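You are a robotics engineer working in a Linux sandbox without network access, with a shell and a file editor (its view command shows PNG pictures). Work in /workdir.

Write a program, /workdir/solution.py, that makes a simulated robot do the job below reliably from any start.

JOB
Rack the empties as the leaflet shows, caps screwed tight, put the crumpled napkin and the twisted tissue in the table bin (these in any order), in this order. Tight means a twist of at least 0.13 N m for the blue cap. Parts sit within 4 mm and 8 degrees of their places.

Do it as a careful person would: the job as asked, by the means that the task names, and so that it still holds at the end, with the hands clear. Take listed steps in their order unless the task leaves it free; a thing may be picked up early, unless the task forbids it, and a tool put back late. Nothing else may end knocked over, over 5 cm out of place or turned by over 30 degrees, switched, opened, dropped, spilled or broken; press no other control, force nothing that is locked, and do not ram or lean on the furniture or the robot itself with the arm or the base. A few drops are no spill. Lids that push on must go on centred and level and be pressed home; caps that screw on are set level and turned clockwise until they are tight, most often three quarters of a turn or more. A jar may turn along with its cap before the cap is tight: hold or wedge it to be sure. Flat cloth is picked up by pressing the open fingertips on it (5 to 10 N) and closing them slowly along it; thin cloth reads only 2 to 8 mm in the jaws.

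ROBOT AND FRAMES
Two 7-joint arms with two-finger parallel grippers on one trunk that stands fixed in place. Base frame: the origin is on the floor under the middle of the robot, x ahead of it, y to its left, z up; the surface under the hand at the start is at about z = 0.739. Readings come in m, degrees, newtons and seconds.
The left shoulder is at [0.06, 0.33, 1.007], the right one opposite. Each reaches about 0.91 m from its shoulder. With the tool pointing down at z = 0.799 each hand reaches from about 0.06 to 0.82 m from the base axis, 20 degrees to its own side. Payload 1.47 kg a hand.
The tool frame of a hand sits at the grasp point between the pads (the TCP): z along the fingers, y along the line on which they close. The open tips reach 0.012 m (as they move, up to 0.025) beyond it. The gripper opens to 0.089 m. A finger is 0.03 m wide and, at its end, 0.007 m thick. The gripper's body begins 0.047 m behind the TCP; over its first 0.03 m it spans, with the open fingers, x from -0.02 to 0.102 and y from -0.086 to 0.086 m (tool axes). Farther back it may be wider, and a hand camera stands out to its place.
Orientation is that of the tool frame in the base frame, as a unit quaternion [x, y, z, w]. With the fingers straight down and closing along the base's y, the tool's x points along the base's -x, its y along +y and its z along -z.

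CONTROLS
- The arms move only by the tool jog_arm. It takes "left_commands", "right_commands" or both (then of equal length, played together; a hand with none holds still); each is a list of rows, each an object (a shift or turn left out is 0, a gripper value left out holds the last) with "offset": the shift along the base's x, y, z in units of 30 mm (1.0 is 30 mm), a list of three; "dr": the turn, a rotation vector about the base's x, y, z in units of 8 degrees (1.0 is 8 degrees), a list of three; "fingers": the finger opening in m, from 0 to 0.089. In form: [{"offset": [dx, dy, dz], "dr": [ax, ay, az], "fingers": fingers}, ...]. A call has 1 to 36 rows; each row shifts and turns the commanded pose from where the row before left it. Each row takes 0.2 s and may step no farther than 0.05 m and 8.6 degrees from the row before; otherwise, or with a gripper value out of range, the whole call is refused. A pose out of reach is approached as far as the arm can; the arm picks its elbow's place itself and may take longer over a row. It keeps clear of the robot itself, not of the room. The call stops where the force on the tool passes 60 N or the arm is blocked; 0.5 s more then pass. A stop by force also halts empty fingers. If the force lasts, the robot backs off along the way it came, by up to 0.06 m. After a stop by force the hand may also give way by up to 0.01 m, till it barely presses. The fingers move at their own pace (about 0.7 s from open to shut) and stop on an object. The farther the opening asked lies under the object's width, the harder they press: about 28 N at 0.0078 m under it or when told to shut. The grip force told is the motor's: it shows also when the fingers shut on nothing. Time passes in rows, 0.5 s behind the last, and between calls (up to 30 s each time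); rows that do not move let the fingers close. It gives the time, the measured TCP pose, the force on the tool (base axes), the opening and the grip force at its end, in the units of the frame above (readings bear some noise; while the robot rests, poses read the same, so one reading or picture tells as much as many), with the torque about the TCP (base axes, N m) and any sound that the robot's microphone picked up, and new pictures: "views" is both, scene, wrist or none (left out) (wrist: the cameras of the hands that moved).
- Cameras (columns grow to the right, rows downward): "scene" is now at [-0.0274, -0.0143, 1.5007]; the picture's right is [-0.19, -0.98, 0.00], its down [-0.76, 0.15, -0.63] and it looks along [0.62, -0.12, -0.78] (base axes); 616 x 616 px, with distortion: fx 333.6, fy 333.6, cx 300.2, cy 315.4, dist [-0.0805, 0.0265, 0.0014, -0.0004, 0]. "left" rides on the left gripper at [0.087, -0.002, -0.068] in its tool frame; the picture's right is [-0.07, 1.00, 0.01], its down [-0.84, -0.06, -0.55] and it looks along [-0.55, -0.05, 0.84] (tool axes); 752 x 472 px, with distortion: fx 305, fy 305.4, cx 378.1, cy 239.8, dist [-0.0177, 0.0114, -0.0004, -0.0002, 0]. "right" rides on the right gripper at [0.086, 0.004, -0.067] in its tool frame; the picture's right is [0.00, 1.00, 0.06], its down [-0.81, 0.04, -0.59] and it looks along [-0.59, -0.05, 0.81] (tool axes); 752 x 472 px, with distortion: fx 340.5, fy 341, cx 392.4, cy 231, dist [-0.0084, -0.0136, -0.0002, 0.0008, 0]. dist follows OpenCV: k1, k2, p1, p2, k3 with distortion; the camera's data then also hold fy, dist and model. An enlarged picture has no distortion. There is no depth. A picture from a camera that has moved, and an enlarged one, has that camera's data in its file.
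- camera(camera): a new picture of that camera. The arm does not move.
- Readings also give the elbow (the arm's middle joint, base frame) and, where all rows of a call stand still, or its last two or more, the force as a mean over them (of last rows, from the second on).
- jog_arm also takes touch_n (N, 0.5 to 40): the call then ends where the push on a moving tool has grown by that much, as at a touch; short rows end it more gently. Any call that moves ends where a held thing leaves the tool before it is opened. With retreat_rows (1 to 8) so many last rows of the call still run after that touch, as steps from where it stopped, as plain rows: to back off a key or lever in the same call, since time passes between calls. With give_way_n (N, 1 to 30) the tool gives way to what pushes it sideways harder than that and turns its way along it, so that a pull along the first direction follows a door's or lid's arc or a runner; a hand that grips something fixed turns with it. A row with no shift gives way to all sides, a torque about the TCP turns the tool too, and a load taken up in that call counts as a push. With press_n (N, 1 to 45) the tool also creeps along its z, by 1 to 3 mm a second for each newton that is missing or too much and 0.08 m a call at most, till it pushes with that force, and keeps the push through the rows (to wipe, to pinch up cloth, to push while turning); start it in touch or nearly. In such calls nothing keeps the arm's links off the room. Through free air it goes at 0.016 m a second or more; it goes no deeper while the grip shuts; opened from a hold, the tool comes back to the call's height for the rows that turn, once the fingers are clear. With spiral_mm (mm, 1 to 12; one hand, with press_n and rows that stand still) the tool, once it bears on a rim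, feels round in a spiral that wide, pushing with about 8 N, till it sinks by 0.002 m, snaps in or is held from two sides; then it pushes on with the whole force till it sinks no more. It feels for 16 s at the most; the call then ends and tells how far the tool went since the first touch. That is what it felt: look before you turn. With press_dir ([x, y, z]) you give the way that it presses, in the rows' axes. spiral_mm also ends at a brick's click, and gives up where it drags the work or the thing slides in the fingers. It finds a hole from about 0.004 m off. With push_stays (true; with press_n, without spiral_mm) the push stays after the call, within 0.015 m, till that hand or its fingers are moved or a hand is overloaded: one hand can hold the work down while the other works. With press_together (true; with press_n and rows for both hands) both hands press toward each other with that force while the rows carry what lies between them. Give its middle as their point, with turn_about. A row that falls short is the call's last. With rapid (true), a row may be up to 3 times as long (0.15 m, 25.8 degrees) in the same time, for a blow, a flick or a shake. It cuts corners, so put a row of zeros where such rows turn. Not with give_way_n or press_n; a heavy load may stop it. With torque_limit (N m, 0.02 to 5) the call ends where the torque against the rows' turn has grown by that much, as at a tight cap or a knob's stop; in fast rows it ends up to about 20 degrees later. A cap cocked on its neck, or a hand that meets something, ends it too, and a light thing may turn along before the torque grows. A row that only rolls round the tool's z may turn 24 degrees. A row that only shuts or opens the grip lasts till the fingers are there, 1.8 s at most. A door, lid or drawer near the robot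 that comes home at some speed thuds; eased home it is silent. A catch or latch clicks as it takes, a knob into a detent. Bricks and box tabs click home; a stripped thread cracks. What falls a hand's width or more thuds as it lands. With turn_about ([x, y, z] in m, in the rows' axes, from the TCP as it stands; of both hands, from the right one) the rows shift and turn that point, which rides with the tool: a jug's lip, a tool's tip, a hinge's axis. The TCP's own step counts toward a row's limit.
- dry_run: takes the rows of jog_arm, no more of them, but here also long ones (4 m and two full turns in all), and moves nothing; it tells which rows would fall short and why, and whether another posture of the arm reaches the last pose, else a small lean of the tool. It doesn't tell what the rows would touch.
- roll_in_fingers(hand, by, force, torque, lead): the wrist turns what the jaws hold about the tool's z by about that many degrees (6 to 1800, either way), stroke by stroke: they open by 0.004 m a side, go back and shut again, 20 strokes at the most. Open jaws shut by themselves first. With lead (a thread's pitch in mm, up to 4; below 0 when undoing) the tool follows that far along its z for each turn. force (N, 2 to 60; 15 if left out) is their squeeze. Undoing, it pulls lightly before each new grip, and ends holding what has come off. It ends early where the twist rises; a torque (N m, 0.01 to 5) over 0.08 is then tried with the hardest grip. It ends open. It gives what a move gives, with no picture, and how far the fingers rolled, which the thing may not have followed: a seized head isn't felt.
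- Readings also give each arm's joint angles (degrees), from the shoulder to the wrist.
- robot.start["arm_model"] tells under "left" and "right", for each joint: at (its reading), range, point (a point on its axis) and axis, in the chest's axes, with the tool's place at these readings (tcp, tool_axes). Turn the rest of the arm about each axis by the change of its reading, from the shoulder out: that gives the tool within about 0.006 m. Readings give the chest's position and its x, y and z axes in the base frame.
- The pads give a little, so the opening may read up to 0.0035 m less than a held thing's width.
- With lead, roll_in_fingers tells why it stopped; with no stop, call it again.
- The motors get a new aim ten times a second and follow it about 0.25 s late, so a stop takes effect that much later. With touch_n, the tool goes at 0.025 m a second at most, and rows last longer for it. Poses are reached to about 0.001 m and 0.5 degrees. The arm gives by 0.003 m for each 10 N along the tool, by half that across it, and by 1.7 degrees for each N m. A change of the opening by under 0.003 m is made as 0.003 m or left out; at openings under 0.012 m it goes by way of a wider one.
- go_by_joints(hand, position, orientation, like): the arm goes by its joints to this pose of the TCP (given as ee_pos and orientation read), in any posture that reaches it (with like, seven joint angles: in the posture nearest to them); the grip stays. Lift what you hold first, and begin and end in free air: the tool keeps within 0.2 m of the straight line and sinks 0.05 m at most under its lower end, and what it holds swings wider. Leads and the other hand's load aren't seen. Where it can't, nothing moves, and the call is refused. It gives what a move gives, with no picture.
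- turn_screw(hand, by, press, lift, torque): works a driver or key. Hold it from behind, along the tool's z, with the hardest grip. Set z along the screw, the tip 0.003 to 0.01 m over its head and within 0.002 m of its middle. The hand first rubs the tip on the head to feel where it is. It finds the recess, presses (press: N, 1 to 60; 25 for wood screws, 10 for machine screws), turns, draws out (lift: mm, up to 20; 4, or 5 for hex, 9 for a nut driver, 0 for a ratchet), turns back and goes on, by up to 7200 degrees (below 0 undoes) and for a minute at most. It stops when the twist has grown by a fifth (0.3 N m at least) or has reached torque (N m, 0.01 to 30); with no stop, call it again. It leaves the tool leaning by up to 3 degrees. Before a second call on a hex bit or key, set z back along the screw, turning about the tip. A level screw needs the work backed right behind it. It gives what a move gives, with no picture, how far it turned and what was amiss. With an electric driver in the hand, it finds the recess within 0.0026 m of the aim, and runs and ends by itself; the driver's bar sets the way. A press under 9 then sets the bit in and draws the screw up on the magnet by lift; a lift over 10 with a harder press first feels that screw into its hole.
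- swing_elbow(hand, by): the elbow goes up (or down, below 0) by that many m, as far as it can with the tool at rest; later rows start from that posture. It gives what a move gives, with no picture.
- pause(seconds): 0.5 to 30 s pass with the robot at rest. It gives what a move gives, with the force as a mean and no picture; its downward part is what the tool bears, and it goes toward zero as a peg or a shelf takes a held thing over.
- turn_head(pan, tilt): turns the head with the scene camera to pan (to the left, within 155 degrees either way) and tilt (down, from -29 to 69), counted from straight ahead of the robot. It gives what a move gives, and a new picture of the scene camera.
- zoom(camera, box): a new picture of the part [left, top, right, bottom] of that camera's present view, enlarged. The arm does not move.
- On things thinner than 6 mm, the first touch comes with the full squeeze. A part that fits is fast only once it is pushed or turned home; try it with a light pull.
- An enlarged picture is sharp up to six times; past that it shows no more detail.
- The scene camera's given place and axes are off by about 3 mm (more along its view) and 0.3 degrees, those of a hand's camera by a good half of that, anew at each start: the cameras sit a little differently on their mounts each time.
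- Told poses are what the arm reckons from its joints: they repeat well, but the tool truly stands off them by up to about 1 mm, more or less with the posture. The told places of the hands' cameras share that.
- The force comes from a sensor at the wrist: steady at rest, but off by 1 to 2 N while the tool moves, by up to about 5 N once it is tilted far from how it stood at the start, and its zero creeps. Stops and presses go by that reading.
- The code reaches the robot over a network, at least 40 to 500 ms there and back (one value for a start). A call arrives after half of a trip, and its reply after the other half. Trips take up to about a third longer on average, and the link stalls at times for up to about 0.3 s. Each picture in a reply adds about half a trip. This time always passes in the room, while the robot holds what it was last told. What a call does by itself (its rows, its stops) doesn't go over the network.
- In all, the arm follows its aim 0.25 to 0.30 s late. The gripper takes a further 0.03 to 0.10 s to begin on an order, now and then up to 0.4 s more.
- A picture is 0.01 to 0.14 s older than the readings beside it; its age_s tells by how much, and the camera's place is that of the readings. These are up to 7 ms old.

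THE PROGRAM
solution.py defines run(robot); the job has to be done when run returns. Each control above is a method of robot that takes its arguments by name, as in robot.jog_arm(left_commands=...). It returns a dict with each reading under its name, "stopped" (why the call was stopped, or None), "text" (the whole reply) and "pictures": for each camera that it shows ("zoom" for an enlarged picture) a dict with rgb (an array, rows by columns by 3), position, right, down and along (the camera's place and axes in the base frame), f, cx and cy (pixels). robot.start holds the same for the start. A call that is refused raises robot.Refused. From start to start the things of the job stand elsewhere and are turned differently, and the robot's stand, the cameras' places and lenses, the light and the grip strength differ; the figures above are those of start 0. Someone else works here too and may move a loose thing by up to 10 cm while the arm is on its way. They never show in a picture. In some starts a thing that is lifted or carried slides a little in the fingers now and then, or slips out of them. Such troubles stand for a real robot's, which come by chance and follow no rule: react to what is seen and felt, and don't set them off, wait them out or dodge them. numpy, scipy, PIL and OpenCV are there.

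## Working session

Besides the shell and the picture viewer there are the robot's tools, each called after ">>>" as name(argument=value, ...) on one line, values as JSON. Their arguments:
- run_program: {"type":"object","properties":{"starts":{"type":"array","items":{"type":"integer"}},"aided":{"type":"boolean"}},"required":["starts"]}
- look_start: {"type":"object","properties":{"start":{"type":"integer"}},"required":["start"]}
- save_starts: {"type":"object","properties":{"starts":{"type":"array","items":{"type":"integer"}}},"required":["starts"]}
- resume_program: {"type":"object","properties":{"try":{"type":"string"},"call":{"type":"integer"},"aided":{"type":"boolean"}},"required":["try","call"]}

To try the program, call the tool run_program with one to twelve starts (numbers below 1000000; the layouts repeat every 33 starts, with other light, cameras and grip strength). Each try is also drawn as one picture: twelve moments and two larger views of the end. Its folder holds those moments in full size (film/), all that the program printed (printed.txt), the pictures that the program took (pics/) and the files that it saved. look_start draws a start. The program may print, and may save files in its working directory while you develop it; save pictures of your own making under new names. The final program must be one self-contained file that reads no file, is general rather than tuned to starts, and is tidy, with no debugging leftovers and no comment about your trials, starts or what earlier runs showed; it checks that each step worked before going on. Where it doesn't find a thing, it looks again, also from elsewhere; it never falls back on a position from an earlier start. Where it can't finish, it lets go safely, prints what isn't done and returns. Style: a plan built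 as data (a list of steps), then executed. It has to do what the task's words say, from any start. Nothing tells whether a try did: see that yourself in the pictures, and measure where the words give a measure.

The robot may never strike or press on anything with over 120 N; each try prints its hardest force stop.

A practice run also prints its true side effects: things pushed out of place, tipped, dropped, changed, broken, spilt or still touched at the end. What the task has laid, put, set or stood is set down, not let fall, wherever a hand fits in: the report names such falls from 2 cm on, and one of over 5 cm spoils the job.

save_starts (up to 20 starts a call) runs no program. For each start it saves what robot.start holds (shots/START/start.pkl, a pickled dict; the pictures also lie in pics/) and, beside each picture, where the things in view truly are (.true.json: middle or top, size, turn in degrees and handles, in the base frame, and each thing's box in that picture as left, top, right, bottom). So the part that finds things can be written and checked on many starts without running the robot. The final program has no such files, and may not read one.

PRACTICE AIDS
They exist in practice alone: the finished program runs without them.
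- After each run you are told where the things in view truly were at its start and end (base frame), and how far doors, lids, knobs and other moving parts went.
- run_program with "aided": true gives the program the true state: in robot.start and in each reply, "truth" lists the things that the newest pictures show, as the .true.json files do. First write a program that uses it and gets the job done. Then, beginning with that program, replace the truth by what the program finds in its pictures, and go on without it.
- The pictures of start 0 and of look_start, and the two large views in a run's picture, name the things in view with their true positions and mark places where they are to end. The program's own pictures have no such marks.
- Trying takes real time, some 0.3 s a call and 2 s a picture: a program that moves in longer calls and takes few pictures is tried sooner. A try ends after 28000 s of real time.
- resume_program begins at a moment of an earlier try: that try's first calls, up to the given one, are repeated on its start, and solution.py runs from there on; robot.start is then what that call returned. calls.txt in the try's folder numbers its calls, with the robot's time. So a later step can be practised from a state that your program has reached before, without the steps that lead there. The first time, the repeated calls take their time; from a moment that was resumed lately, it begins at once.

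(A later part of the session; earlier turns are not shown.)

```bash
cd /workdir && cat src/00_head.py src/05_steps.py src/10_world.py src/15_hand.py
```

```text
"""Clear the table: rack the empties as the leaflet shows, cap the bottles, bin the waste paper.

A hand's pose is written (x, y, z, yaw, tilt): the fingers always close along a level line, yaw is
the bearing of the hand's camera side and a positive tilt raises that side. Lengths are in metres,
angles in degrees.
"""
from collections import Counter
from dataclasses import dataclass, field, replace
from functools import lru_cache, partial
from itertools import product

import cv2
import numpy as np
from scipy import ndimage
from scipy.optimize import least_squares
from scipy.sparse.csgraph import dijkstra
from scipy.spatial.transform import Rotation

UP = np.array([0.0, 0.0, 1.0])
SIDES = ("left", "right")
ROUGH_LEVEL = 0.739     # of the table, as the task tells it; the true level is seen and felt
ALL_ROUND = np.arange(-180.0, 180.0, 10.0)


class Setback(Exception):
    """A step went wrong in a way that a fresh look and another attempt may mend."""


def unit(v):
    return v / np.maximum(np.linalg.norm(v, axis=-1, keepdims=True), 1e-12)


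def dot(a, b):
    return np.sum(a * b, axis=-1)


def bearing(angle):
    """The level unit vector at this angle from the base's x."""
    a = np.radians(angle)
    return np.stack([np.cos(a), np.sin(a), np.zeros_like(a)], axis=-1)


def angle_of(v):
    return np.degrees(np.arctan2(v[..., 1], v[..., 0]))


def wrap(angle):
    return (angle + 180.0) % 360.0 - 180.0


def gap(a, b):
    """The level distance between two points."""
    return float(np.hypot(a[0] - b[0], a[1] - b[1]))


def tool_axes(yaw, tilt):
    """The tool's x, y and z as the columns of a matrix."""
    yaw, tilt = np.broadcast_arrays(np.asarray(yaw, float), np.asarray(tilt, float))
    out, t = bearing(yaw), np.radians(tilt)[..., None]
    return np.stack([out * np.cos(t) + UP * np.sin(t), bearing(yaw - 90.0),
                     out * np.sin(t) - UP * np.cos(t)], axis=-1)


def raised(pose, rise):
    return pose + [0, 0, rise, 0, 0]


def between(a, b, step, turn):
    """Poses from just after a up to b, at most a step and a turn apart."""
    d = np.asarray(b) - a
    n = int(np.ceil(max(np.linalg.norm(d[:3]) / step, np.hypot(d[3], d[4]) / turn, 1.0)))
    return a + d * (np.arange(1, n + 1) / n)[:, None]


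# ---------------------------------------------------------------------------------------------
# The plan
# ---------------------------------------------------------------------------------------------

@dataclass(frozen=True, eq=False)
class Step:
    action: str         # the method of Job that carries it out
    thing: str = None
    hole: str = None    # of the caddy, as seen by one who reads the leaflet

    def __str__(self):
        return " ".join(filter(None, (self.action.replace("_", " "), self.thing, self.hole and f"({self.hole})")))


PLAN = [
    Step("get_bearings"),
    Step("free_the_hemmed_in"),
    Step("rack", "bottle", "back left"),
    Step("rack", "bottle", "back middle"),
    Step("screw_on", "cap", "back left"),
    Step("screw_on", "cap", "back middle"),
    Step("rack", "can", "back right"),
    Step("rack", "glass", "front left"),
    Step("rack", "glass", "front middle"),
    Step("rack", "cup", "front right"),
    Step("throw_away", "paper"),
    Step("throw_away", "paper"),
    Step("look_it_over"),
]


# ---------------------------------------------------------------------------------------------
# The things of the job
# ---------------------------------------------------------------------------------------------

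# How the inner or upper side of an edge differs from the other one, in brightness and in blueness.
ANY, BRIGHTER, BLUER, LESS_BLUE = (0, 0), (1, 0), (0, 1), (0, -1)
# The part of a ring that shows.
FRONT, BACK, WHOLE = 1, -1, 0


@dataclass(frozen=True)
class Kind:
    """A round thing at scale 1: its shape, its looks and how it is held."""
    name: str
    profile: tuple          # (height, radius) from the foot up
    rings: tuple = ()       # edges round it: (height, radius, part, contrast)
    sides: tuple = ()       # stretches of its silhouette: (from height, to height, contrast)
    patches: tuple = ()     # level discs of one colour: (height, radius, colour)
    rest: tuple = ()        # when it lies: how high its middle is, and how far its top dips
    bite: float = 0.0       # how far below the top the fingertips reach
    squeeze: float = 0.0    # how far under its width the fingers are told to close


KINDS = {kind.name: kind for kind in (
    Kind("bottle", rest=(.0256, 2.0), bite=0.014, squeeze=0.006,
         profile=((0, .020), (.003, .0255), (.007, .028), (.120, .028), (.130, .026), (.142, .0205), (.152, .0140),
                  (.172, .0134)),
         rings=((.1555, .0152, FRONT, BLUER), (.1585, .0135, FRONT, LESS_BLUE),
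                (.1585, .0152, BACK, BLUER), (.1555, .0130, BACK, LESS_BLUE),
                (.108, .028, FRONT, LESS_BLUE), (.064, .028, FRONT, BRIGHTER),
                (.008, .028, FRONT, BRIGHTER), (.001, .0215, FRONT, BRIGHTER)),
         sides=((.012, .055, ANY), (.076, .104, BLUER), (.118, .145, ANY)),
         patches=((.088, .023, "blue"), (.030, .015, "other"), (.135, .010, "other"))),
    Kind("can", rest=(.0263, 0.0), bite=0.028, squeeze=0.006,
         profile=((0, .022), (.007, .0263), (.120, .0263), (.134, .0222)),
         rings=((.134, .0218, WHOLE, ANY), (.134, .0218, WHOLE, ANY), (.008, .026, FRONT, ANY)),
         sides=((.012, .058, ANY), (.072, .118, ANY)),
         patches=((.065, .012, "yellow"), (.134, .014, "other"))),
    Kind("glass", rest=(.0272, -2.3), bite=0.025, squeeze=0.003,
         profile=((0, .0255), (.088, .029)),
         rings=((.088, .0290, WHOLE, ANY), (.088, .0290, BACK, ANY), (.088, .0275, FRONT, ANY),
                (.010, .0235, WHOLE, ANY), (0, .0255, FRONT, ANY)),
         sides=((.008, .038, ANY), (.048, .078, ANY)),
         patches=((.050, .015, "other"), (.010, .015, "amber"), (.080, .018, "other"))),
    Kind("cup", rest=(.0255, -5.5), bite=0.022, squeeze=0.008,
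         profile=((0, .022), (.069, .0272), (.072, .0295)),
         rings=((.0712, .0296, WHOLE, ANY), (.0712, .0296, BACK, ANY), (.0712, .0268, FRONT, ANY),
                (0, .022, FRONT, ANY)),
         sides=((.006, .030, ANY), (.039, .063, ANY)),
         patches=((.072, .024, "pale"),)),
    Kind("cap", bite=0.012, squeeze=0.012,
         profile=((0, .0163), (.015, .0163)),
         rings=((.0147, .0160, BACK, ANY), (.0147, .0160, BACK, BLUER), (.015, .0148, FRONT, ANY),
                (.0003, .0158, FRONT, ANY), (.0003, .0158, FRONT, BLUER)),
         sides=((.002, .013, BLUER),),
         patches=((.015, .012, "blue"),)),
    Kind("bin",
         profile=((0, .0592), (.124, .0685), (.130, .070)),
         rings=((.128, .0700, BACK, BLUER), (.128, .0695, WHOLE, ANY), (0, .0592, FRONT, ANY)),
         sides=((.010, .055, ANY), (.070, .115, BLUER)),
         patches=((.130, .050, "dark"), (.065, .040, "dark"))),
    Kind("paper", profile=((0, .6), (.2, 1), (.8, 1), (1, .6))),
)}
NECK = replace(KINDS["bottle"], rings=KINDS["bottle"].rings[:4], sides=((.162, .170, ANY),))
CAP_SET, CAP_SEATED = 0.009, 0.0125     # how far a cap reaches down over the neck: set on, and tight
PAPER_MIDDLE = 0.015                    # the height of a paper's middle above the table
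PAPER_PINCH = 0.012                     # the opening that holds a paper


@dataclass(eq=False)
class Thing:
    kind: Kind
    foot: np.ndarray        # the middle of its underside
    axis: np.ndarray        # from the foot to the top
    scale: np.ndarray       # along the axis, and across it

    @property
    def profile(self):
        return (np.array(self.kind.profile) * self.scale).T

    @property
    def height(self):
        return self.profile[0, -1]

    @property
    def middle(self):
        return self.at(self.height / 2)

    @property
    def upright(self):
        return self.axis[2] > 0.9

    @property
    def toppled(self):
        return not self.upright and self.kind.name != "paper"

    def set_down(self, spot, yaw=0.0):
        """The thing standing on a spot; a paper lies there, along this bearing."""
        if self.kind.name == "paper":
            return replace(self, foot=spot + PAPER_MIDDLE * UP - bearing(yaw) * self.height / 2, axis=bearing(yaw))
        return replace(self, foot=spot, axis=UP)

    def laid_down(self, spot, yaw):
        """The thing on its side with its middle over a spot and its top toward a bearing, or over many such."""
        rise, dip = self.kind.rest
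        axis = unit(bearing(yaw) - np.tan(np.radians(dip)) * UP)
        return replace(self, foot=spot + rise * self.scale[1] * UP - axis * self.height / 2, axis=axis)

    def at(self, height):
        return self.foot + height * self.axis

    def radius(self, height):
        return np.interp(height, *self.profile)

    def skin(self, levels=9):
        """Points all over its surface."""
        heights = np.union1d(np.linspace(0, self.height, levels), self.profile[0])[:, None, None]
        one = unit(np.cross(self.axis, [0.6, 0.0, 0.8]))
        turn = np.linspace(0, 2 * np.pi, 16, endpoint=False)[:, None]
        spokes = np.cos(turn) * one + np.sin(turn) * np.cross(self.axis, one)
        return (self.at(heights) + self.radius(heights) * spokes).reshape(-1, 3)

    def distance(self, points):
        """How far points lie outside it."""
        along = (points - self.foot) @ self.axis
        beside = np.linalg.norm(points - self.at(along[..., None]), axis=-1) - self.radius(along)
        if self.kind.name == "bin":
            beside = np.maximum(beside, np.minimum(-beside - 0.007, 1.0) * (along > 0.01))
        return outside(beside, np.maximum(-along, along - self.height))

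    def outline(self, eye):
        """Points on the edges that an eye sees, the edges' directions and contrasts, and which of them face it.

        The foot and the axis may hold many poses at once.
        """
        foot, axis = self.foot[..., None, :], self.axis[..., None, :]
        rise = dot(eye - foot, axis)
        out = eye - foot - rise[..., None] * axis
        span, out = np.linalg.norm(out, axis=-1), unit(out)
        rings = np.repeat([(*ring, *contrast) for *ring, contrast in self.kind.rings], 24, axis=0)
        sides = np.repeat([(height, *contrast) for low, high, contrast in self.kind.sides
                           for height in np.linspace(low, high, 5)], 2, axis=0)
        height = np.concatenate([rings[:, 0], sides[:, 0]]) * self.scale[0]
        radius = np.concatenate([rings[:, 1] * self.scale[1], self.radius(height[len(rings):])])
        slope = (self.radius(height + 0.001) - self.radius(height - 0.001)) / 0.002
        index = np.arange(len(height))
        ring, hand = index < len(rings), (-1) ** index
        grazing = (radius + slope * (rise - height)) / np.maximum(span, 1e-6)
        turn = np.where(ring, (index + 0.38 * (index // 24)) * np.pi / 12, np.arccos(np.clip(grazing, -1, 1)) * hand)
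        spoke = np.cos(turn)[..., None] * out + np.sin(turn)[..., None] * np.cross(axis, out)
        direction = np.where(ring[:, None], np.cross(axis, spoke), hand[:, None] * (axis + slope[:, None] * spoke))
        facing = np.where(ring, np.resize(rings[:, 2], len(ring)) * (np.cos(turn) - grazing) >= 0, np.abs(grazing) < 0.9)
        return (foot + height[:, None] * axis + radius[:, None] * spoke, direction,
                np.vstack([rings[:, 3:], sides[:, 1:]]), facing)


def carried(load, place, axes):
    """A load, which is a thing given in the tool frame, in the base frame."""
    return replace(load, foot=place + load.foot @ axes.T, axis=load.axis @ axes.T)


def as_load(thing, place, axes):
    return replace(thing, foot=(thing.foot - place) @ axes, axis=thing.axis @ axes)


def outside(*beyond):
    """The distance from a body, given how far points lie beyond each pair of its faces."""
    beyond = np.array(np.broadcast_arrays(*beyond))
    return np.linalg.norm(np.maximum(beyond, 0), axis=0) + np.minimum(beyond.max(0), 0)


def border(corners, count):
    """Points along the sides of a polygon, and the sides' directions."""
    corners = np.asarray(corners, float)
    sides = np.roll(corners, -1, axis=0) - corners
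    points = corners[:, None] + np.linspace(0.06, 0.94, count)[:, None] * sides[:, None]
    return points.reshape(-1, 3), np.repeat(unit(sides), count, axis=0)


@dataclass(eq=False)
class Fixture:
    """Something that stands on the table and faces the robot. Its own axes run right, back and up."""
    place: np.ndarray
    yaw: float              # the bearing of its back
    scale: float = 1.0

    def point(self, local):
        """Base coordinates of its own; the place and the yaw may hold many poses at once."""
        right, back, up = np.moveaxis(np.asarray(local, float) * self.scale, -1, 0)[..., None]
        place, yaw = self.place, np.asarray(self.yaw)
        if yaw.ndim:
            place, yaw = place[:, None], yaw[:, None]
        return place + right * bearing(yaw - 90) + back * bearing(yaw) + up * UP

    def local(self, points):
        return [(points - self.place) @ axis for axis in (bearing(self.yaw - 90), bearing(self.yaw), UP)]

    def outline(self, eye):
        """Its edges, run so that the brighter side lies on their left."""
        points, directions = self.edges()
        start = self.point(points)
        return start, self.point(points + directions) - start, np.array([BRIGHTER]), True


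class Caddy(Fixture):
    HALF = np.array([0.135, 0.090])
    TOP, FLOOR = 0.040, 0.006
    HOLES = {"back left": (-.09, .045, .0293), "back middle": (0, .045, .0293), "back right": (.09, .045, .0278),
             "front left": (-.09, -.038, .0280), "front middle": (0, -.038, .0280), "front right": (.09, -.038, .0260)}

    def hole(self, name):
        """The middle of a hole's floor."""
        return self.point([*self.HOLES[name][:2], self.FLOOR])

    def face(self, margin=0.0):
        return [(*(self.HALF + margin) * corner, self.TOP) for corner in ((-1, -1), (1, -1), (1, 1), (-1, 1))]

    def edges(self):
        turn = np.arange(0.0, 360.0, 10.0)
        rims = [([u, v, self.TOP] + r * bearing(turn), bearing(turn - 90)) for u, v, r in self.HOLES.values()]
        return [np.vstack(part) for part in zip(border(self.face(), 16), *rims)]

    def patches(self):
        """Points that look pale, and points that do not."""
        webs = [(u, v, self.TOP) for u in (-.045, .045) for v in (-.04, 0, .04)]
        holes = np.array([(u, v + 0.012, self.TOP) for u, v, _ in self.HOLES.values()])
        return np.vstack([webs, border(self.face(-0.012), 3)[0]]), np.vstack([holes, border(self.face(0.015), 4)[0]])

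    def skin(self):
        top = np.array(self.face())
        return self.point(np.vstack([top, top * [1, 1, 0]]))

    def distance(self, points):
        right, back, up = self.local(points)
        half = self.HALF * self.scale
        return outside(np.abs(right) - half[0], np.abs(back) - half[1], up - self.TOP * self.scale)


class Leaflet(Fixture):
    """A board that leans back. Its place is the middle of its lower edge."""
    HALF, RIDGE, TOP, DEPTH = 0.210, 0.142, 0.268, 0.195

    def face(self, margin=0.0):
        half, low, high = self.HALF + margin, -margin / self.TOP, 1 + margin / self.TOP
        return [(u, self.RIDGE * k, self.TOP * k) for u, k in ((-half, low), (half, low), (half, high), (-half, high))]

    def edges(self):
        return border(self.face(), 24)

    def patches(self):
        return border(self.face(-0.02), 5)[0], border(self.face(0.02), 5)[0]

    def skin(self):
        return self.point([*self.face(), (-self.HALF, self.DEPTH, 0), (self.HALF, self.DEPTH, 0)])

    def distance(self, points):
        right, back, up = (v / self.scale for v in self.local(points))
        before = (up * self.RIDGE - back * self.TOP) / np.hypot(self.TOP, self.RIDGE)
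        return outside(np.abs(right) - self.HALF, np.max([before, up - self.TOP, back - self.DEPTH], axis=0)) * self.scale


@dataclass
class Table:
    WIDTH = 1.29
    centre: np.ndarray
    yaw: float
    half: np.ndarray

    def point(self, deep, wide):
        """The point of the top at these fractions (-1 to 1) away from the robot and to the left."""
        deep, wide = np.broadcast_arrays(np.asarray(deep, float), np.asarray(wide, float))
        return (self.centre + deep[..., None] * self.half[0] * bearing(self.yaw)
                + wide[..., None] * self.half[1] * bearing(self.yaw + 90))

    def grid(self, step):
        deep, wide = (np.arange(-1, 1, step / half) for half in self.half)
        return self.point(deep[:, None], wide[None, :])

    def distance(self, points):
        """How far points lie from the wall that stands at the table's right end."""
        return (points - self.centre) @ bearing(self.yaw + 90) + self.half[1]


@dataclass
class World:
    """What is known of the table and all that is on it."""
    table: Table
    caddy: Caddy = None
    leaflet: Leaflet = None
    bin: Thing = None
    loose: list = field(default_factory=list)
    done: list = field(default_factory=list)        # steps of the plan

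    @property
    def level(self):
        return self.table.centre[2]

    def racked(self, step):
        """The thing of a step as it sits when the step is done."""
        thing = Thing(KINDS[step.thing], self.caddy.hole(step.hole), UP, np.full(2, self.caddy.scale))
        if step.thing == "cap":
            thing.foot = thing.at((KINDS["bottle"].profile[-1][0] - CAP_SEATED) * self.caddy.scale)
        return thing

    def in_caddy(self):
        return [self.racked(step) for step in self.done if step.hole]

    def bodies(self):
        return [body for body in (self.caddy, self.leaflet, self.bin, *self.loose, *self.in_caddy()) if body]

    def missing(self):
        """How many things of each name the open steps need that are not known to lie on the table."""
        needed = Counter(step.thing for step in PLAN if step.thing and step not in self.done)
        return needed - Counter(thing.kind.name for thing in self.loose)


# ---------------------------------------------------------------------------------------------
# The shape and reach of the arms
# ---------------------------------------------------------------------------------------------

SHOULDER = {"left": np.array([0.06, 0.33, 1.007]), "right": np.array([0.06, -0.33, 1.007])}
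WIDE_OPEN = 0.088


def fingertip(opening):
    """How far the fingertips reach beyond the TCP."""
    return 0.055 * np.sqrt(1 - ((opening / 2 - 0.0088) / 0.055) ** 2) - 0.0293


def hand_parts(opening):
    """Convex parts of a hand in its tool frame, each a stack of sections (z, x from, x to, y from, y to)."""
    tip, pad = fingertip(opening), opening / 2
    knee_y = np.interp(opening, [0, 0.04, 0.066, 0.089], [0.052, 0.071, 0.080, 0.086])
    knee_z = np.interp(opening, [0, 0.04, 0.066, 0.089], [-0.043, -0.053, -0.060, -0.069])
    finger = [
        [(tip, -.016, .016, pad, pad + .007), (tip - .015, -.016, .016, pad, pad + .014),
         (tip - .055, -.016, .016, pad, pad + .020)],
        [(tip - .042, -.010, .010, pad + .005, pad + .020), (knee_z, -.010, .010, pad, knee_y),
         (-.095, -.010, .010, .020, .052)],
    ]
    body = [
        [(-.047, -.023, .023, -.030, .030), (-.075, -.026, .026, -.052, .052), (-.140, -.037, .037, -.052, .052)],
        [(-.062, .070, .113, -.020, .020), (-.110, .070, .113, -.020, .020), (-.140, .030, .050, -.020, .020)],
        [(-.092, -.058, -.030, -.020, .020), (-.126, -.058, -.030, -.020, .020)],
        [(-.140, -.042, .042, -.042, .042), (-.300, -.045, .045, -.045, .045)],
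    ]
    mirrored = [[(z, x0, x1, -y1, -y0) for z, x0, x1, y0, y1 in part] for part in finger]
    return [np.array(part) for part in (finger[0], mirrored[0], finger[1], mirrored[1], *body)]


def corners_of(part):
    return np.array([(x, y, z) for z, x0, x1, y0, y1 in part for x in (x0, x1) for y in (y0, y1)])


def surface_of(part):
    """Points all over a part, the closer together the nearer it is to the fingertips."""
    step = 0.011 if part[0, 0] > -0.1 else 0.03

    def spread(a, b):
        return np.linspace(a, b, int(abs(b - a) / step) + 2)

    levels = np.unique(np.concatenate([spread(a, b) for a, b in zip(part[:, 0], part[1:, 0])]))
    points = []
    for z in levels:
        x0, x1, y0, y1 = (np.interp(-z, -part[:, 0], side) for side in part.T[1:])
        points += [(x, y, z) for x in spread(x0, x1) for y in spread(y0, y1)
                   if z == levels[-1] or x in (x0, x1) or y in (y0, y1)]
    return np.array(points)


@lru_cache(maxsize=None)
def hand_points(millimetres):
    """Points on the two fingers, and on the rest of the hand, at this opening."""
    clouds = [surface_of(part) for part in hand_parts(millimetres / 1000)]
    return np.vstack(clouds[:2]), np.vstack(clouds[2:])


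def to_base(poses, points):
    """Points of the tool frame in the base frame, for one pose or many."""
    return poses[..., None, :3] + points @ np.swapaxes(tool_axes(poses[..., 3], poses[..., 4]), -1, -2)


def posture(side, poses):
    """For the elbow-up arm at these poses: its slack in reaching them, the last joint's roll, elbow and wrist."""
    upper, lower = 0.2977, 0.3512
    axes = tool_axes(poses[..., 3], poses[..., 4])
    along, target = axes[..., 2], poses[..., :3] - SHOULDER[side]
    forearm = ahead = unit(target * [1, 1, 0])
    for _ in range(8):
        offset = unit(forearm - along * dot(forearm, along)[..., None])
        wrist = target - 0.247 * along - 0.076 * offset
        span = np.linalg.norm(wrist, axis=-1, keepdims=True)
        reach, out = np.clip(span, 0.1, upper + lower - 1e-4), unit(wrist * [1, 1, 0])
        bend = np.arccos((lower ** 2 + reach ** 2 - upper ** 2) / (2 * lower * reach))
        slope = np.arccos(wrist[..., 2:] / span) + bend
        forearm = out * np.sin(slope + 0.2225) + UP * np.cos(slope + 0.2225)
    guess = poses[..., 3] - angle_of(target)
    roll = np.degrees(np.arctan2(dot(np.cross(axes[..., 0], offset), along), dot(offset, axes[..., 0])))
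    roll = guess + wrap(roll - guess)
    slack = np.min([0.632 - span[..., 0], span[..., 0] - 0.27, dot(wrist, ahead) - 0.04,
                    (156 - np.abs(roll)) / 1000, (60 - np.abs(roll - guess)) / 1000,
                    (0.97 - dot(forearm, along)) / 2], axis=0)
    wrist = wrist + SHOULDER[side]
    return slack, roll, wrist - lower * (out * np.sin(slope) + UP * np.cos(slope)), wrist
```

```bash
cd /workdir && cat src/50_job.py
```

```text
# ---------------------------------------------------------------------------------------------
# Looking and getting about
# ---------------------------------------------------------------------------------------------

class Surveyor:
    """The robot as it looks over the table and moves its arms above it."""
    STRIPS = {"scene": ((-1, -0.3), (-0.35, 0.35), (0.3, 1)), "left": ((-0.25, 0.9),), "right": ((-0.9, 0.25),)}

    def __init__(self, robot):
        self.link = Link(robot)
        self.arms = {side: Arm(self.link, side) for side in SIDES}
        self.cameras = {name: Camera(np.array([3, 3, 5, 5, 5, 5]) * (0.001 if name == "scene" else 0.0006))
                        for name in self.STRIPS}
        self.world = World(None)

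    def look(self, camera, box=None):
        if box:
            picture = self.link.call("zoom", camera=camera, box=box)["pictures"]["zoom"]
        else:
            picture = self.link.call("camera", camera=camera)["pictures"][camera]
        return View(self.cameras[camera], picture, [part for arm in self.arms.values() for part in arm.parts(camera)])

    def steer(self, arm, pose):
        """Take an arm to a pose by a clear route."""
        if not arm.is_at(pose, 0.008):
            corners = Space(self.world, arm.side).route(arm.pose, pose, arm.opening, arm.load)
            if corners is None:
                raise Setback(f"there is no clear way for the {arm.side} arm")
            arm.travel(corners)

    def park(self, but=None):
        """Take the arms to their lookouts, the lower one first."""
        for arm in sorted(self.arms.values(), key=lambda arm: arm.pose[2]):
            if arm is not but:
                self.steer(arm, lookout(self.world.table, arm.side))

    def go(self, arm, pose, opening=None):
        """Take an arm to a pose with the other one out of the way; an empty hand arrives with this opening."""
        self.park(but=arm)
        if opening:
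            arm.grip(min(opening, arm.opening))
        self.steer(arm, pose)
        if opening:
            arm.grip(opening)

    def raise_hands(self):
        """Lift both hands out of the head's view, well above anything that may stand on a table."""
        for side, arm in self.arms.items():
            y = 0.3 if side == "left" else -0.3
            for pose in (raised(arm.pose, max(1.14 - arm.pose[2], 0)), [0.4, y, 1.18, 0, 0], [0.4, y, 1.3, 0, 45]):
                arm.move(np.array(pose, float))

    def look_round(self):
        """Pictures of the table from above, part by part."""
        views, table = [], self.world.table
        for side, wides in (("left", (0.65, 0.2)), ("right", (-0.6, -0.2))):
            for wide, deep in product(wides, (-0.6, 0.0)):
                poses = Space(self.world, side).viewpoints(table.point(deep, wide), 0.47)
                poses = poses[(poses[:, 2] > table.centre[2] + 0.31) & (np.abs(posture(side, poses)[1]) < 15)]
                if len(poses):
                    self.go(self.arms[side], poses[np.argmin(np.abs(poses[:, 4] - 30))], WIDE_OPEN)
                    views.append(self.look(side))
        return views

    def survey(self, thorough=False):
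        """Look over the table and bring what is known of it up to date; look from elsewhere for what is missing."""
        wholes, views, table = [], self.look_round() if thorough else [], self.world.table
        self.park()
        for arm in self.arms.values():
            arm.grip(WIDE_OPEN)
        for camera, strips in self.STRIPS.items():
            wholes.append(self.look(camera))
            for strip in strips:
                corners = table.point([-1, -1, 0.6, 0.6], strip * 2)
                views.append(self.look(camera, wholes[-1].box_round(np.vstack([corners, corners[2:] + 0.12 * UP]))))
        locate_fixtures(self.world, wholes, views + wholes[1:])
        take_stock(self.world, views + wholes[1:])

    def touch_table(self):
        """Find the table's level by a light touch on a free spot."""
        for spot, arm in product(free_spots(self.world, self.world.caddy.place, self.world.caddy.place),
                                 self.arms.values()):
            poses = np.array([[*(spot + fingertip(0.02) * UP), yaw, 0] for yaw in ALL_ROUND])
            pose, merit = Space(self.world, arm.side).best_pose(poses, 0.02, 0.10)
            if merit > -3:
                self.go(arm, raised(pose, 0.10), 0.02)
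                arm.way_out = 0.02, arm.pose[2]
                arm.feel_down(raised(pose, 0.012), 4.0, 0.005)
                above = arm.feel_down(raised(pose, -0.012), 3.0, 0.001) - 0.012
                arm.back_out()
                if abs(above) < 0.010:
                    self.world.table.centre[2] = self.world.caddy.place[2] = spot[2] + above
                    return
        raise Setback("the table was not felt where it is seen")

    def true_up_cameras(self):
        """Learn how the cameras sit on their mounts, from the caddy as seen from several sides."""
        caddy, views = self.world.caddy, []
        for side, arm in self.arms.items():
            poses = Space(self.world, side).viewpoints(caddy.point([0, 0, Caddy.TOP]), 0.28)
            for roll in (-90, 0, 90) if len(poses) else ():
                pose = poses[np.argmin(np.abs(posture(side, poses)[1] - roll) + np.abs(poses[:, 4] - 30 * (roll == 0)))]
                self.go(arm, pose, WIDE_OPEN)
                views.append(self.look(side))
        self.park()
        views.append(self.look("scene", self.look("scene").box_round(caddy.point(caddy.face(0.03)))))
        for view in views:
            view.cover([body for body in self.world.bodies() if isinstance(body, Thing)])
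        self.world.caddy = align_cameras(views, caddy, [0.01, 0.01, 0.0003, 3, 0.03], (0.008, *FINE, 0.001))


# ---------------------------------------------------------------------------------------------
# Doing the job
# ---------------------------------------------------------------------------------------------

ATTEMPTS = 7
CAP_TORQUE = 0.22       # N m, well over the twist that counts as tight
HOME = 0.008            # a load that stops higher than this above its landing has met a rim
# Where to try again then: so many millimetres toward the camera's side and across.
NUDGES = ((0, 0), (0, 0), (-1.5, 0), (1.5, 0), (0, 1.5), (0, -1.5), (-3, 0), (3, 0))


class Job(Surveyor):
    def carry_out(self, step):
        """Do a step, taking stock anew after each setback; returns whether it is done."""
        for attempt in range(ATTEMPTS):
            try:
                if attempt:
                    self.free_hands()
                    self.look_again(attempt)
                getattr(self, step.action)(step)
            except Setback as setback:
                print(f"{step}: {setback}")
            else:
                self.world.done.append(step)
                return True
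        return False

    def look_again(self, attempt):
        """Take stock anew, every other time from elsewhere."""
        if self.world.caddy:
            self.survey(thorough=attempt % 2 == 0)
        else:
            self.link.call("turn_head", pan=8.0 * (attempt - 1) * (-1) ** attempt, tilt=50.0)

    def free_hands(self):
        """Back out from among the things, and set down what a hand still holds."""
        for arm in self.arms.values():
            arm.grasp = arm.grasp if arm.holds else None
            arm.back_out()
            if arm.grasp:
                self.check_load(arm)
                here, space = carried(arm.load, *arm.frame).foot, Space(self.world, arm.side)
                landings = [landing for landing in map(Stand, free_spots(self.world, here, here))
                            if landing.pose(space, arm.grasp)[0] is not None]
                if not landings:
                    raise Setback("there is no free spot to set the load down on")
                self.set_aside(arm, landings[0])

    def put_down_here(self):
        """Lower what a hand still holds till it touches, and let go."""
        for arm in self.arms.values():
            if arm.grasp:
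                arm.way_out = arm.grasp.release, arm.pose[2]
                lowest = carried(arm.load, *arm.frame).skin()[:, 2].min()
                arm.feel_down(raised(arm.pose, self.world.level - lowest), 3.0, 0.003)
                arm.let_go()
                arm.back_out()

    def give_up(self):
        for tidy_up in (self.free_hands, self.put_down_here, self.park) if self.world.caddy else ():
            try:
                tidy_up()
            except Setback as setback:
                print(setback)

    # The steps of the plan

    def get_bearings(self, _):
        """Find the table and all that is on it, its exact level, and how the cameras sit."""
        if not self.world.caddy:
            self.raise_hands()
            self.world.table = find_table(self.look("scene"), ROUGH_LEVEL)
            self.survey()
        if self.world.missing() or not self.world.bin:
            raise Setback("not all things are to be seen")
        self.touch_table()
        self.true_up_cameras()
        self.survey()

    def free_the_hemmed_in(self, _):
        """Set aside what the hands could no longer get at once the caddy has filled."""
        for index, step in enumerate(PLAN):
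            later = replace(self.world, loose=[], done=PLAN[:index])
            for thing in list(self.world.loose):
                if thing.kind.name == step.thing and not any(picks(later, thing)):
                    if transfer := relay(self.world, thing):
                        self.set_aside(self.take(transfer), transfer.landing)

    def rack(self, step):
        """Stand a thing in its hole."""
        if self.world.missing()[step.thing] and self.sits(step, self.inspect(step)):
            return
        arm = self.fetch(step)
        self.bring_home(arm, landing_of(self.world, step), partial(self.find_hole, step))
        arm.let_go()
        arm.back_out()
        if not self.sits(step, self.look(arm.side)):
            raise Setback("it does not sit in its hole")

    def screw_on(self, step):
        """Set a cap level on its bottle and turn it tight."""
        if self.world.missing()["cap"] and self.sits(step, self.inspect(step)):
            arm = self.regrip_cap(step)
            self.tighten(arm)
        else:
            arm = self.fetch(step)
            self.bring_home(arm, landing_of(self.world, step), partial(self.find_neck, step))
            turned = self.tighten(arm)
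            if turned < 150:
                arm.move(pose_with(arm.load, carried(arm.load, *arm.frame).foot, arm.pose[3] + min(turned, 40))[0])
                raise Setback("the cap jammed before it had run down its thread")
        arm.let_go()
        arm.back_out()
        if not self.sits(step, self.look(arm.side)):
            raise Setback("the cap is not on its bottle")

    def throw_away(self, step):
        """Lower a paper into the bin and let it go there."""
        arm, world = self.fetch(step), self.world
        for _ in range(2):
            landing = landing_of(world, step)
            pose = self.hover(arm, landing)
            self.spot(arm, world.bin, 0.012)
            if gap(world.bin.foot, landing.foot) < 0.002:
                break
        arm.way_out = arm.grasp.release, arm.pose[2]
        if arm.feel_down(pose, 4.0, 0.005) > 0.02:
            raise Setback("the hand met something above the bin")
        self.check_load(arm)
        arm.let_go()
        arm.back_out()

    def look_it_over(self, _):
        """With the hands clear, see that all is as it should be."""
        self.survey()

    # Taking things

    def fetch(self, step):
        """Get a step's thing into a hand that can bring it to its landing, by way of the table if need be."""
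        for _ in range(5):
            if self.world.missing()[step.thing] or not self.world.bin:
                raise Setback("not all things are to be seen")
            landing = landing_of(self.world, step)
            transfer = next_transfer(self.world, step.thing, landing)
            if transfer is None:
                break
            arm = self.take(transfer)
            if transfer.landing is landing:
                return arm
            self.set_aside(arm, transfer.landing)
        raise Setback("no hand can bring it to its place")

    def spot(self, arm, thing, spread):
        """Bring a thing's place up to date from a hand's camera."""
        view = self.look(arm.side)
        view.cover_before(thing, self.world.bodies())
        found = find_close(view, thing, spread)
        if found is None:
            raise Setback(f"the {thing.kind.name} is not where it was")
        turned = found.axis @ thing.axis < 0
        thing.foot, thing.axis = found.foot, found.axis
        if turned:
            raise Setback(f"the {thing.kind.name} lies the other way round")

    def take(self, transfer):
        """Come down on a thing as it is seen from just above, grip it and lift it; returns the arm."""
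        arm, thing, grasp, pick = self.arms[transfer.side], transfer.thing, transfer.grasp, transfer.pick
        space, paper = Space(self.world, arm.side, thing), thing.kind.name == "paper"
        for _ in range(3):
            self.go(arm, raised(pick, grasp.rise), grasp.opening)
            self.spot(arm, thing, 0.024)
            grasp = grasp_of(thing, grasp.tilt)
            poses = space.windings(grasp.poses)
            pick = poses[np.argmin(np.abs(poses[:, 3] - pick[3]))]
            if space.column_clearance(pick[None], grasp.opening, grasp.rise, thing, slack=-0.007)[0] < TIGHT / 2:
                raise Setback(f"there is no room for the hand at the {thing.kind.name}")
            if arm.is_at(raised(pick, grasp.rise), 0.012):
                break
        arm.reach(raised(pick, grasp.rise), 0.0012)
        arm.way_out = grasp.opening, arm.pose[2]
        if arm.feel_down(pick, 4.0, 0.005) > 0.004:
            raise Setback(f"the hand met something above the {thing.kind.name}")
        if not paper:
            self.spot(arm, thing, 0.008)
            offset = as_load(thing, *arm.frame).middle - grasp.load.middle
            if np.linalg.norm(offset) > 0.006:
                raise Setback(f"the {thing.kind.name} has moved")
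            grasp.load.foot += offset * [1, 0, 1]
        arm.grip(PAPER_PINCH if paper else grasp.width - thing.kind.squeeze)
        if not arm.holds:
            raise Setback(f"the fingers missed the {thing.kind.name}")
        arm.grasp = grasp
        self.world.loose.remove(thing)
        arm.back_out()
        self.check_load(arm)
        return arm

    def check_load(self, arm):
        """Make sure that a hand still holds its load, and see how it sits there; returns the picture."""
        if not arm.holds:
            raise Setback(f"the {arm.load.kind.name} has slipped out of the hand")
        if arm.load.kind.name == "paper":
            return None
        view = self.look(arm.side)
        arm.grasp = replace(arm.grasp, load=find_load(view, arm.load, *arm.frame))
        return view

    # Setting things down

    def hover(self, arm, landing):
        """Bring a load above its landing; returns the pose to let go in."""
        pose, _ = landing.pose(Space(self.world, arm.side), arm.grasp)
        if pose is None:
            raise Setback("as it sits in the hand, it can't be brought to its place")
        self.go(arm, raised(pose, landing.rise))
        return pose

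    def line_up(self, arm, landing, locate):
        """Hold a load upright over its landing as both are seen from there; returns the pose to go down to."""
        for _ in range(4):
            view = self.check_load(arm)
            if locate:
                landing = locate(view, carried(arm.load, *arm.frame))
            aim = pose_with(arm.load, landing.foot, arm.pose[3])[0]
            if arm.is_at(raised(aim, landing.rise), 0.012):
                return aim
            self.hover(arm, landing)
        raise Setback("it can't be lined up with its place")

    def bring_home(self, arm, landing, locate=None):
        """Lower a load till it rests on its landing, which locate finds anew in each picture."""
        self.hover(arm, landing)
        for toward, across in NUDGES:
            aim = self.line_up(arm, landing, locate)
            aim[:3] += (toward * bearing(aim[3]) + across * bearing(aim[3] + 90)) / 1000
            arm.reach(raised(aim, landing.rise))
            arm.way_out = arm.grasp.release, aim[2] + max(landing.rise, arm.grasp.rise - 0.015)
            if arm.feel_down(raised(aim, landing.gently), 4.0, 0.004) < 0.002:
                if arm.feel_down(raised(aim, -0.004), 3.0, 0.001) < 0.004 + HOME:
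                    return
            self.check_load(arm)
            if carried(arm.load, *arm.frame).foot[2] < landing.foot[2] + 0.7 * HOME:
                return
            arm.reach(raised(aim, landing.rise), 0.004)
            arm.way_out = None
        raise Setback("it does not go all the way down")

    def set_aside(self, arm, landing):
        """Set a load down on a free spot of the table."""
        load = arm.load
        self.bring_home(arm, landing)
        arm.let_go()
        arm.back_out()
        if load.kind.name == "paper":
            load = replace(load, scale=np.array([2 * load.scale[1], 0.02]))
        self.world.loose.append(load.set_down(landing.foot, arm.pose[3]))

    def find_hole(self, step, view, held):
        """The landing in a hole of the caddy, as a picture shows it."""
        view.cover([held, *(body for body in self.world.bodies() if isinstance(body, Thing))])
        caddy, share = follow_caddy([view], self.world.caddy, FINE)
        if share < 0.4:
            raise Setback("the caddy is not where it was")
        self.world.caddy = caddy
        return landing_of(self.world, step)

    def inspect(self, step):
        """A close picture of a step's place."""
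        thing = self.world.racked(step)
        top = thing.at(thing.height)
        side = min(SIDES, key=lambda side: gap(SHOULDER[side], top))
        poses = Space(self.world, side).viewpoints(top, 0.24)
        if not len(poses):
            raise Setback("there is no room to look at its place")
        self.go(self.arms[side], poses[np.argmin(np.abs(posture(side, poses)[1]) + np.abs(poses[:, 4] - 45))], WIDE_OPEN)
        return self.look(side)

    def sits(self, step, view):
        """A step's thing, if a picture shows it in its place."""
        thing = self.world.racked(step)
        view.cover_before(thing, [other for other in self.world.in_caddy() if gap(other.foot, thing.foot) > 0.02])
        return find_close(view, thing, 0.004)

    # Caps

    def find_neck(self, step, view, held):
        """The landing on a bottle's neck, as a picture shows it."""
        bottle = replace(self.world.racked(replace(step, thing="bottle")), kind=NECK)
        view.cover([held])
        found = find_close(view, bottle, 0.008)
        if found is None:
            raise Setback("the bottle is not where it was")
        landing = landing_of(self.world, step)
        return replace(landing, foot=landing.foot + found.foot - bottle.foot)

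    def regrip_cap(self, step):
        """Take hold of a cap that is on its bottle already; returns the arm."""
        cap, landing = self.world.racked(step), landing_of(self.world, step)
        ways = [(side, grasp_of(cap, tilt)) for side in SIDES for tilt in (0.0, 12.0, 24.0, 36.0)]
        side, grasp = max(ways, key=lambda way: landing.pose(Space(self.world, way[0]), way[1])[1] + way[1].merit)
        arm, (pose, _) = self.arms[side], landing.pose(Space(self.world, side), grasp)
        if pose is None:
            raise Setback("no hand can turn the cap")
        self.go(arm, raised(pose, landing.rise), grasp.opening)
        pose = pose_with(grasp.load, (self.sits(step, self.look(side)) or cap).foot, pose[3])[0]
        arm.reach(raised(pose, landing.rise))
        arm.way_out = grasp.opening, arm.pose[2]
        if arm.feel_down(pose, 4.0, 0.005) > 0.004:
            raise Setback("the hand met something above the cap")
        arm.grip(grasp.width - cap.kind.squeeze)
        arm.grasp = grasp
        return arm

    def tighten(self, arm):
        """Turn the held cap, stroke by stroke, till it twice resists with the full torque; returns how far it went.

        The press holds the bottle against the caddy's floor; it grows where the bottle turns along.
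        """
        grasp, turned, stops = arm.grasp, 0.0, 0
        centre = carried(grasp.load, *arm.frame).foot
        stroke = Neck(centre, 0.0).stroke(Space(self.world, arm.side), grasp)[:, 3]
        first, last = arm.pose[3], stroke.min(initial=arm.pose[3] - 40)
        while stops < 2:
            if turned > 1400:
                raise Setback("the cap does not come tight")
            if arm.pose[3] - last < 20:
                centre[2] = carried(grasp.load, *arm.frame).foot[2]
                arm.let_go()
                for pose in pose_with(grasp.load, centre, np.linspace(arm.pose[3], first, int((first - last) / 45) + 2)[1:]):
                    arm.reach(pose, 0.003)
                arm.reach(pose)
                arm.grip(grasp.width - grasp.load.kind.squeeze)
                arm.grasp = grasp
            press = float(np.interp(turned, [150, 250, 650, 1000], [6, 20, 20, 38]))
            angle, resisted = arm.twist(centre, min(arm.pose[3] - last, 140), press, CAP_TORQUE)
            turned, stops = turned + angle, (stops * (angle < 30) + 1) * resisted
        return turned


def run(robot):
    job = Job(robot)
    for index, step in enumerate(PLAN):
        if not job.carry_out(step):
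            job.give_up()
            print("Not done:", "; ".join(map(str, PLAN[index:])))
            return
        print("Done:", step)
```

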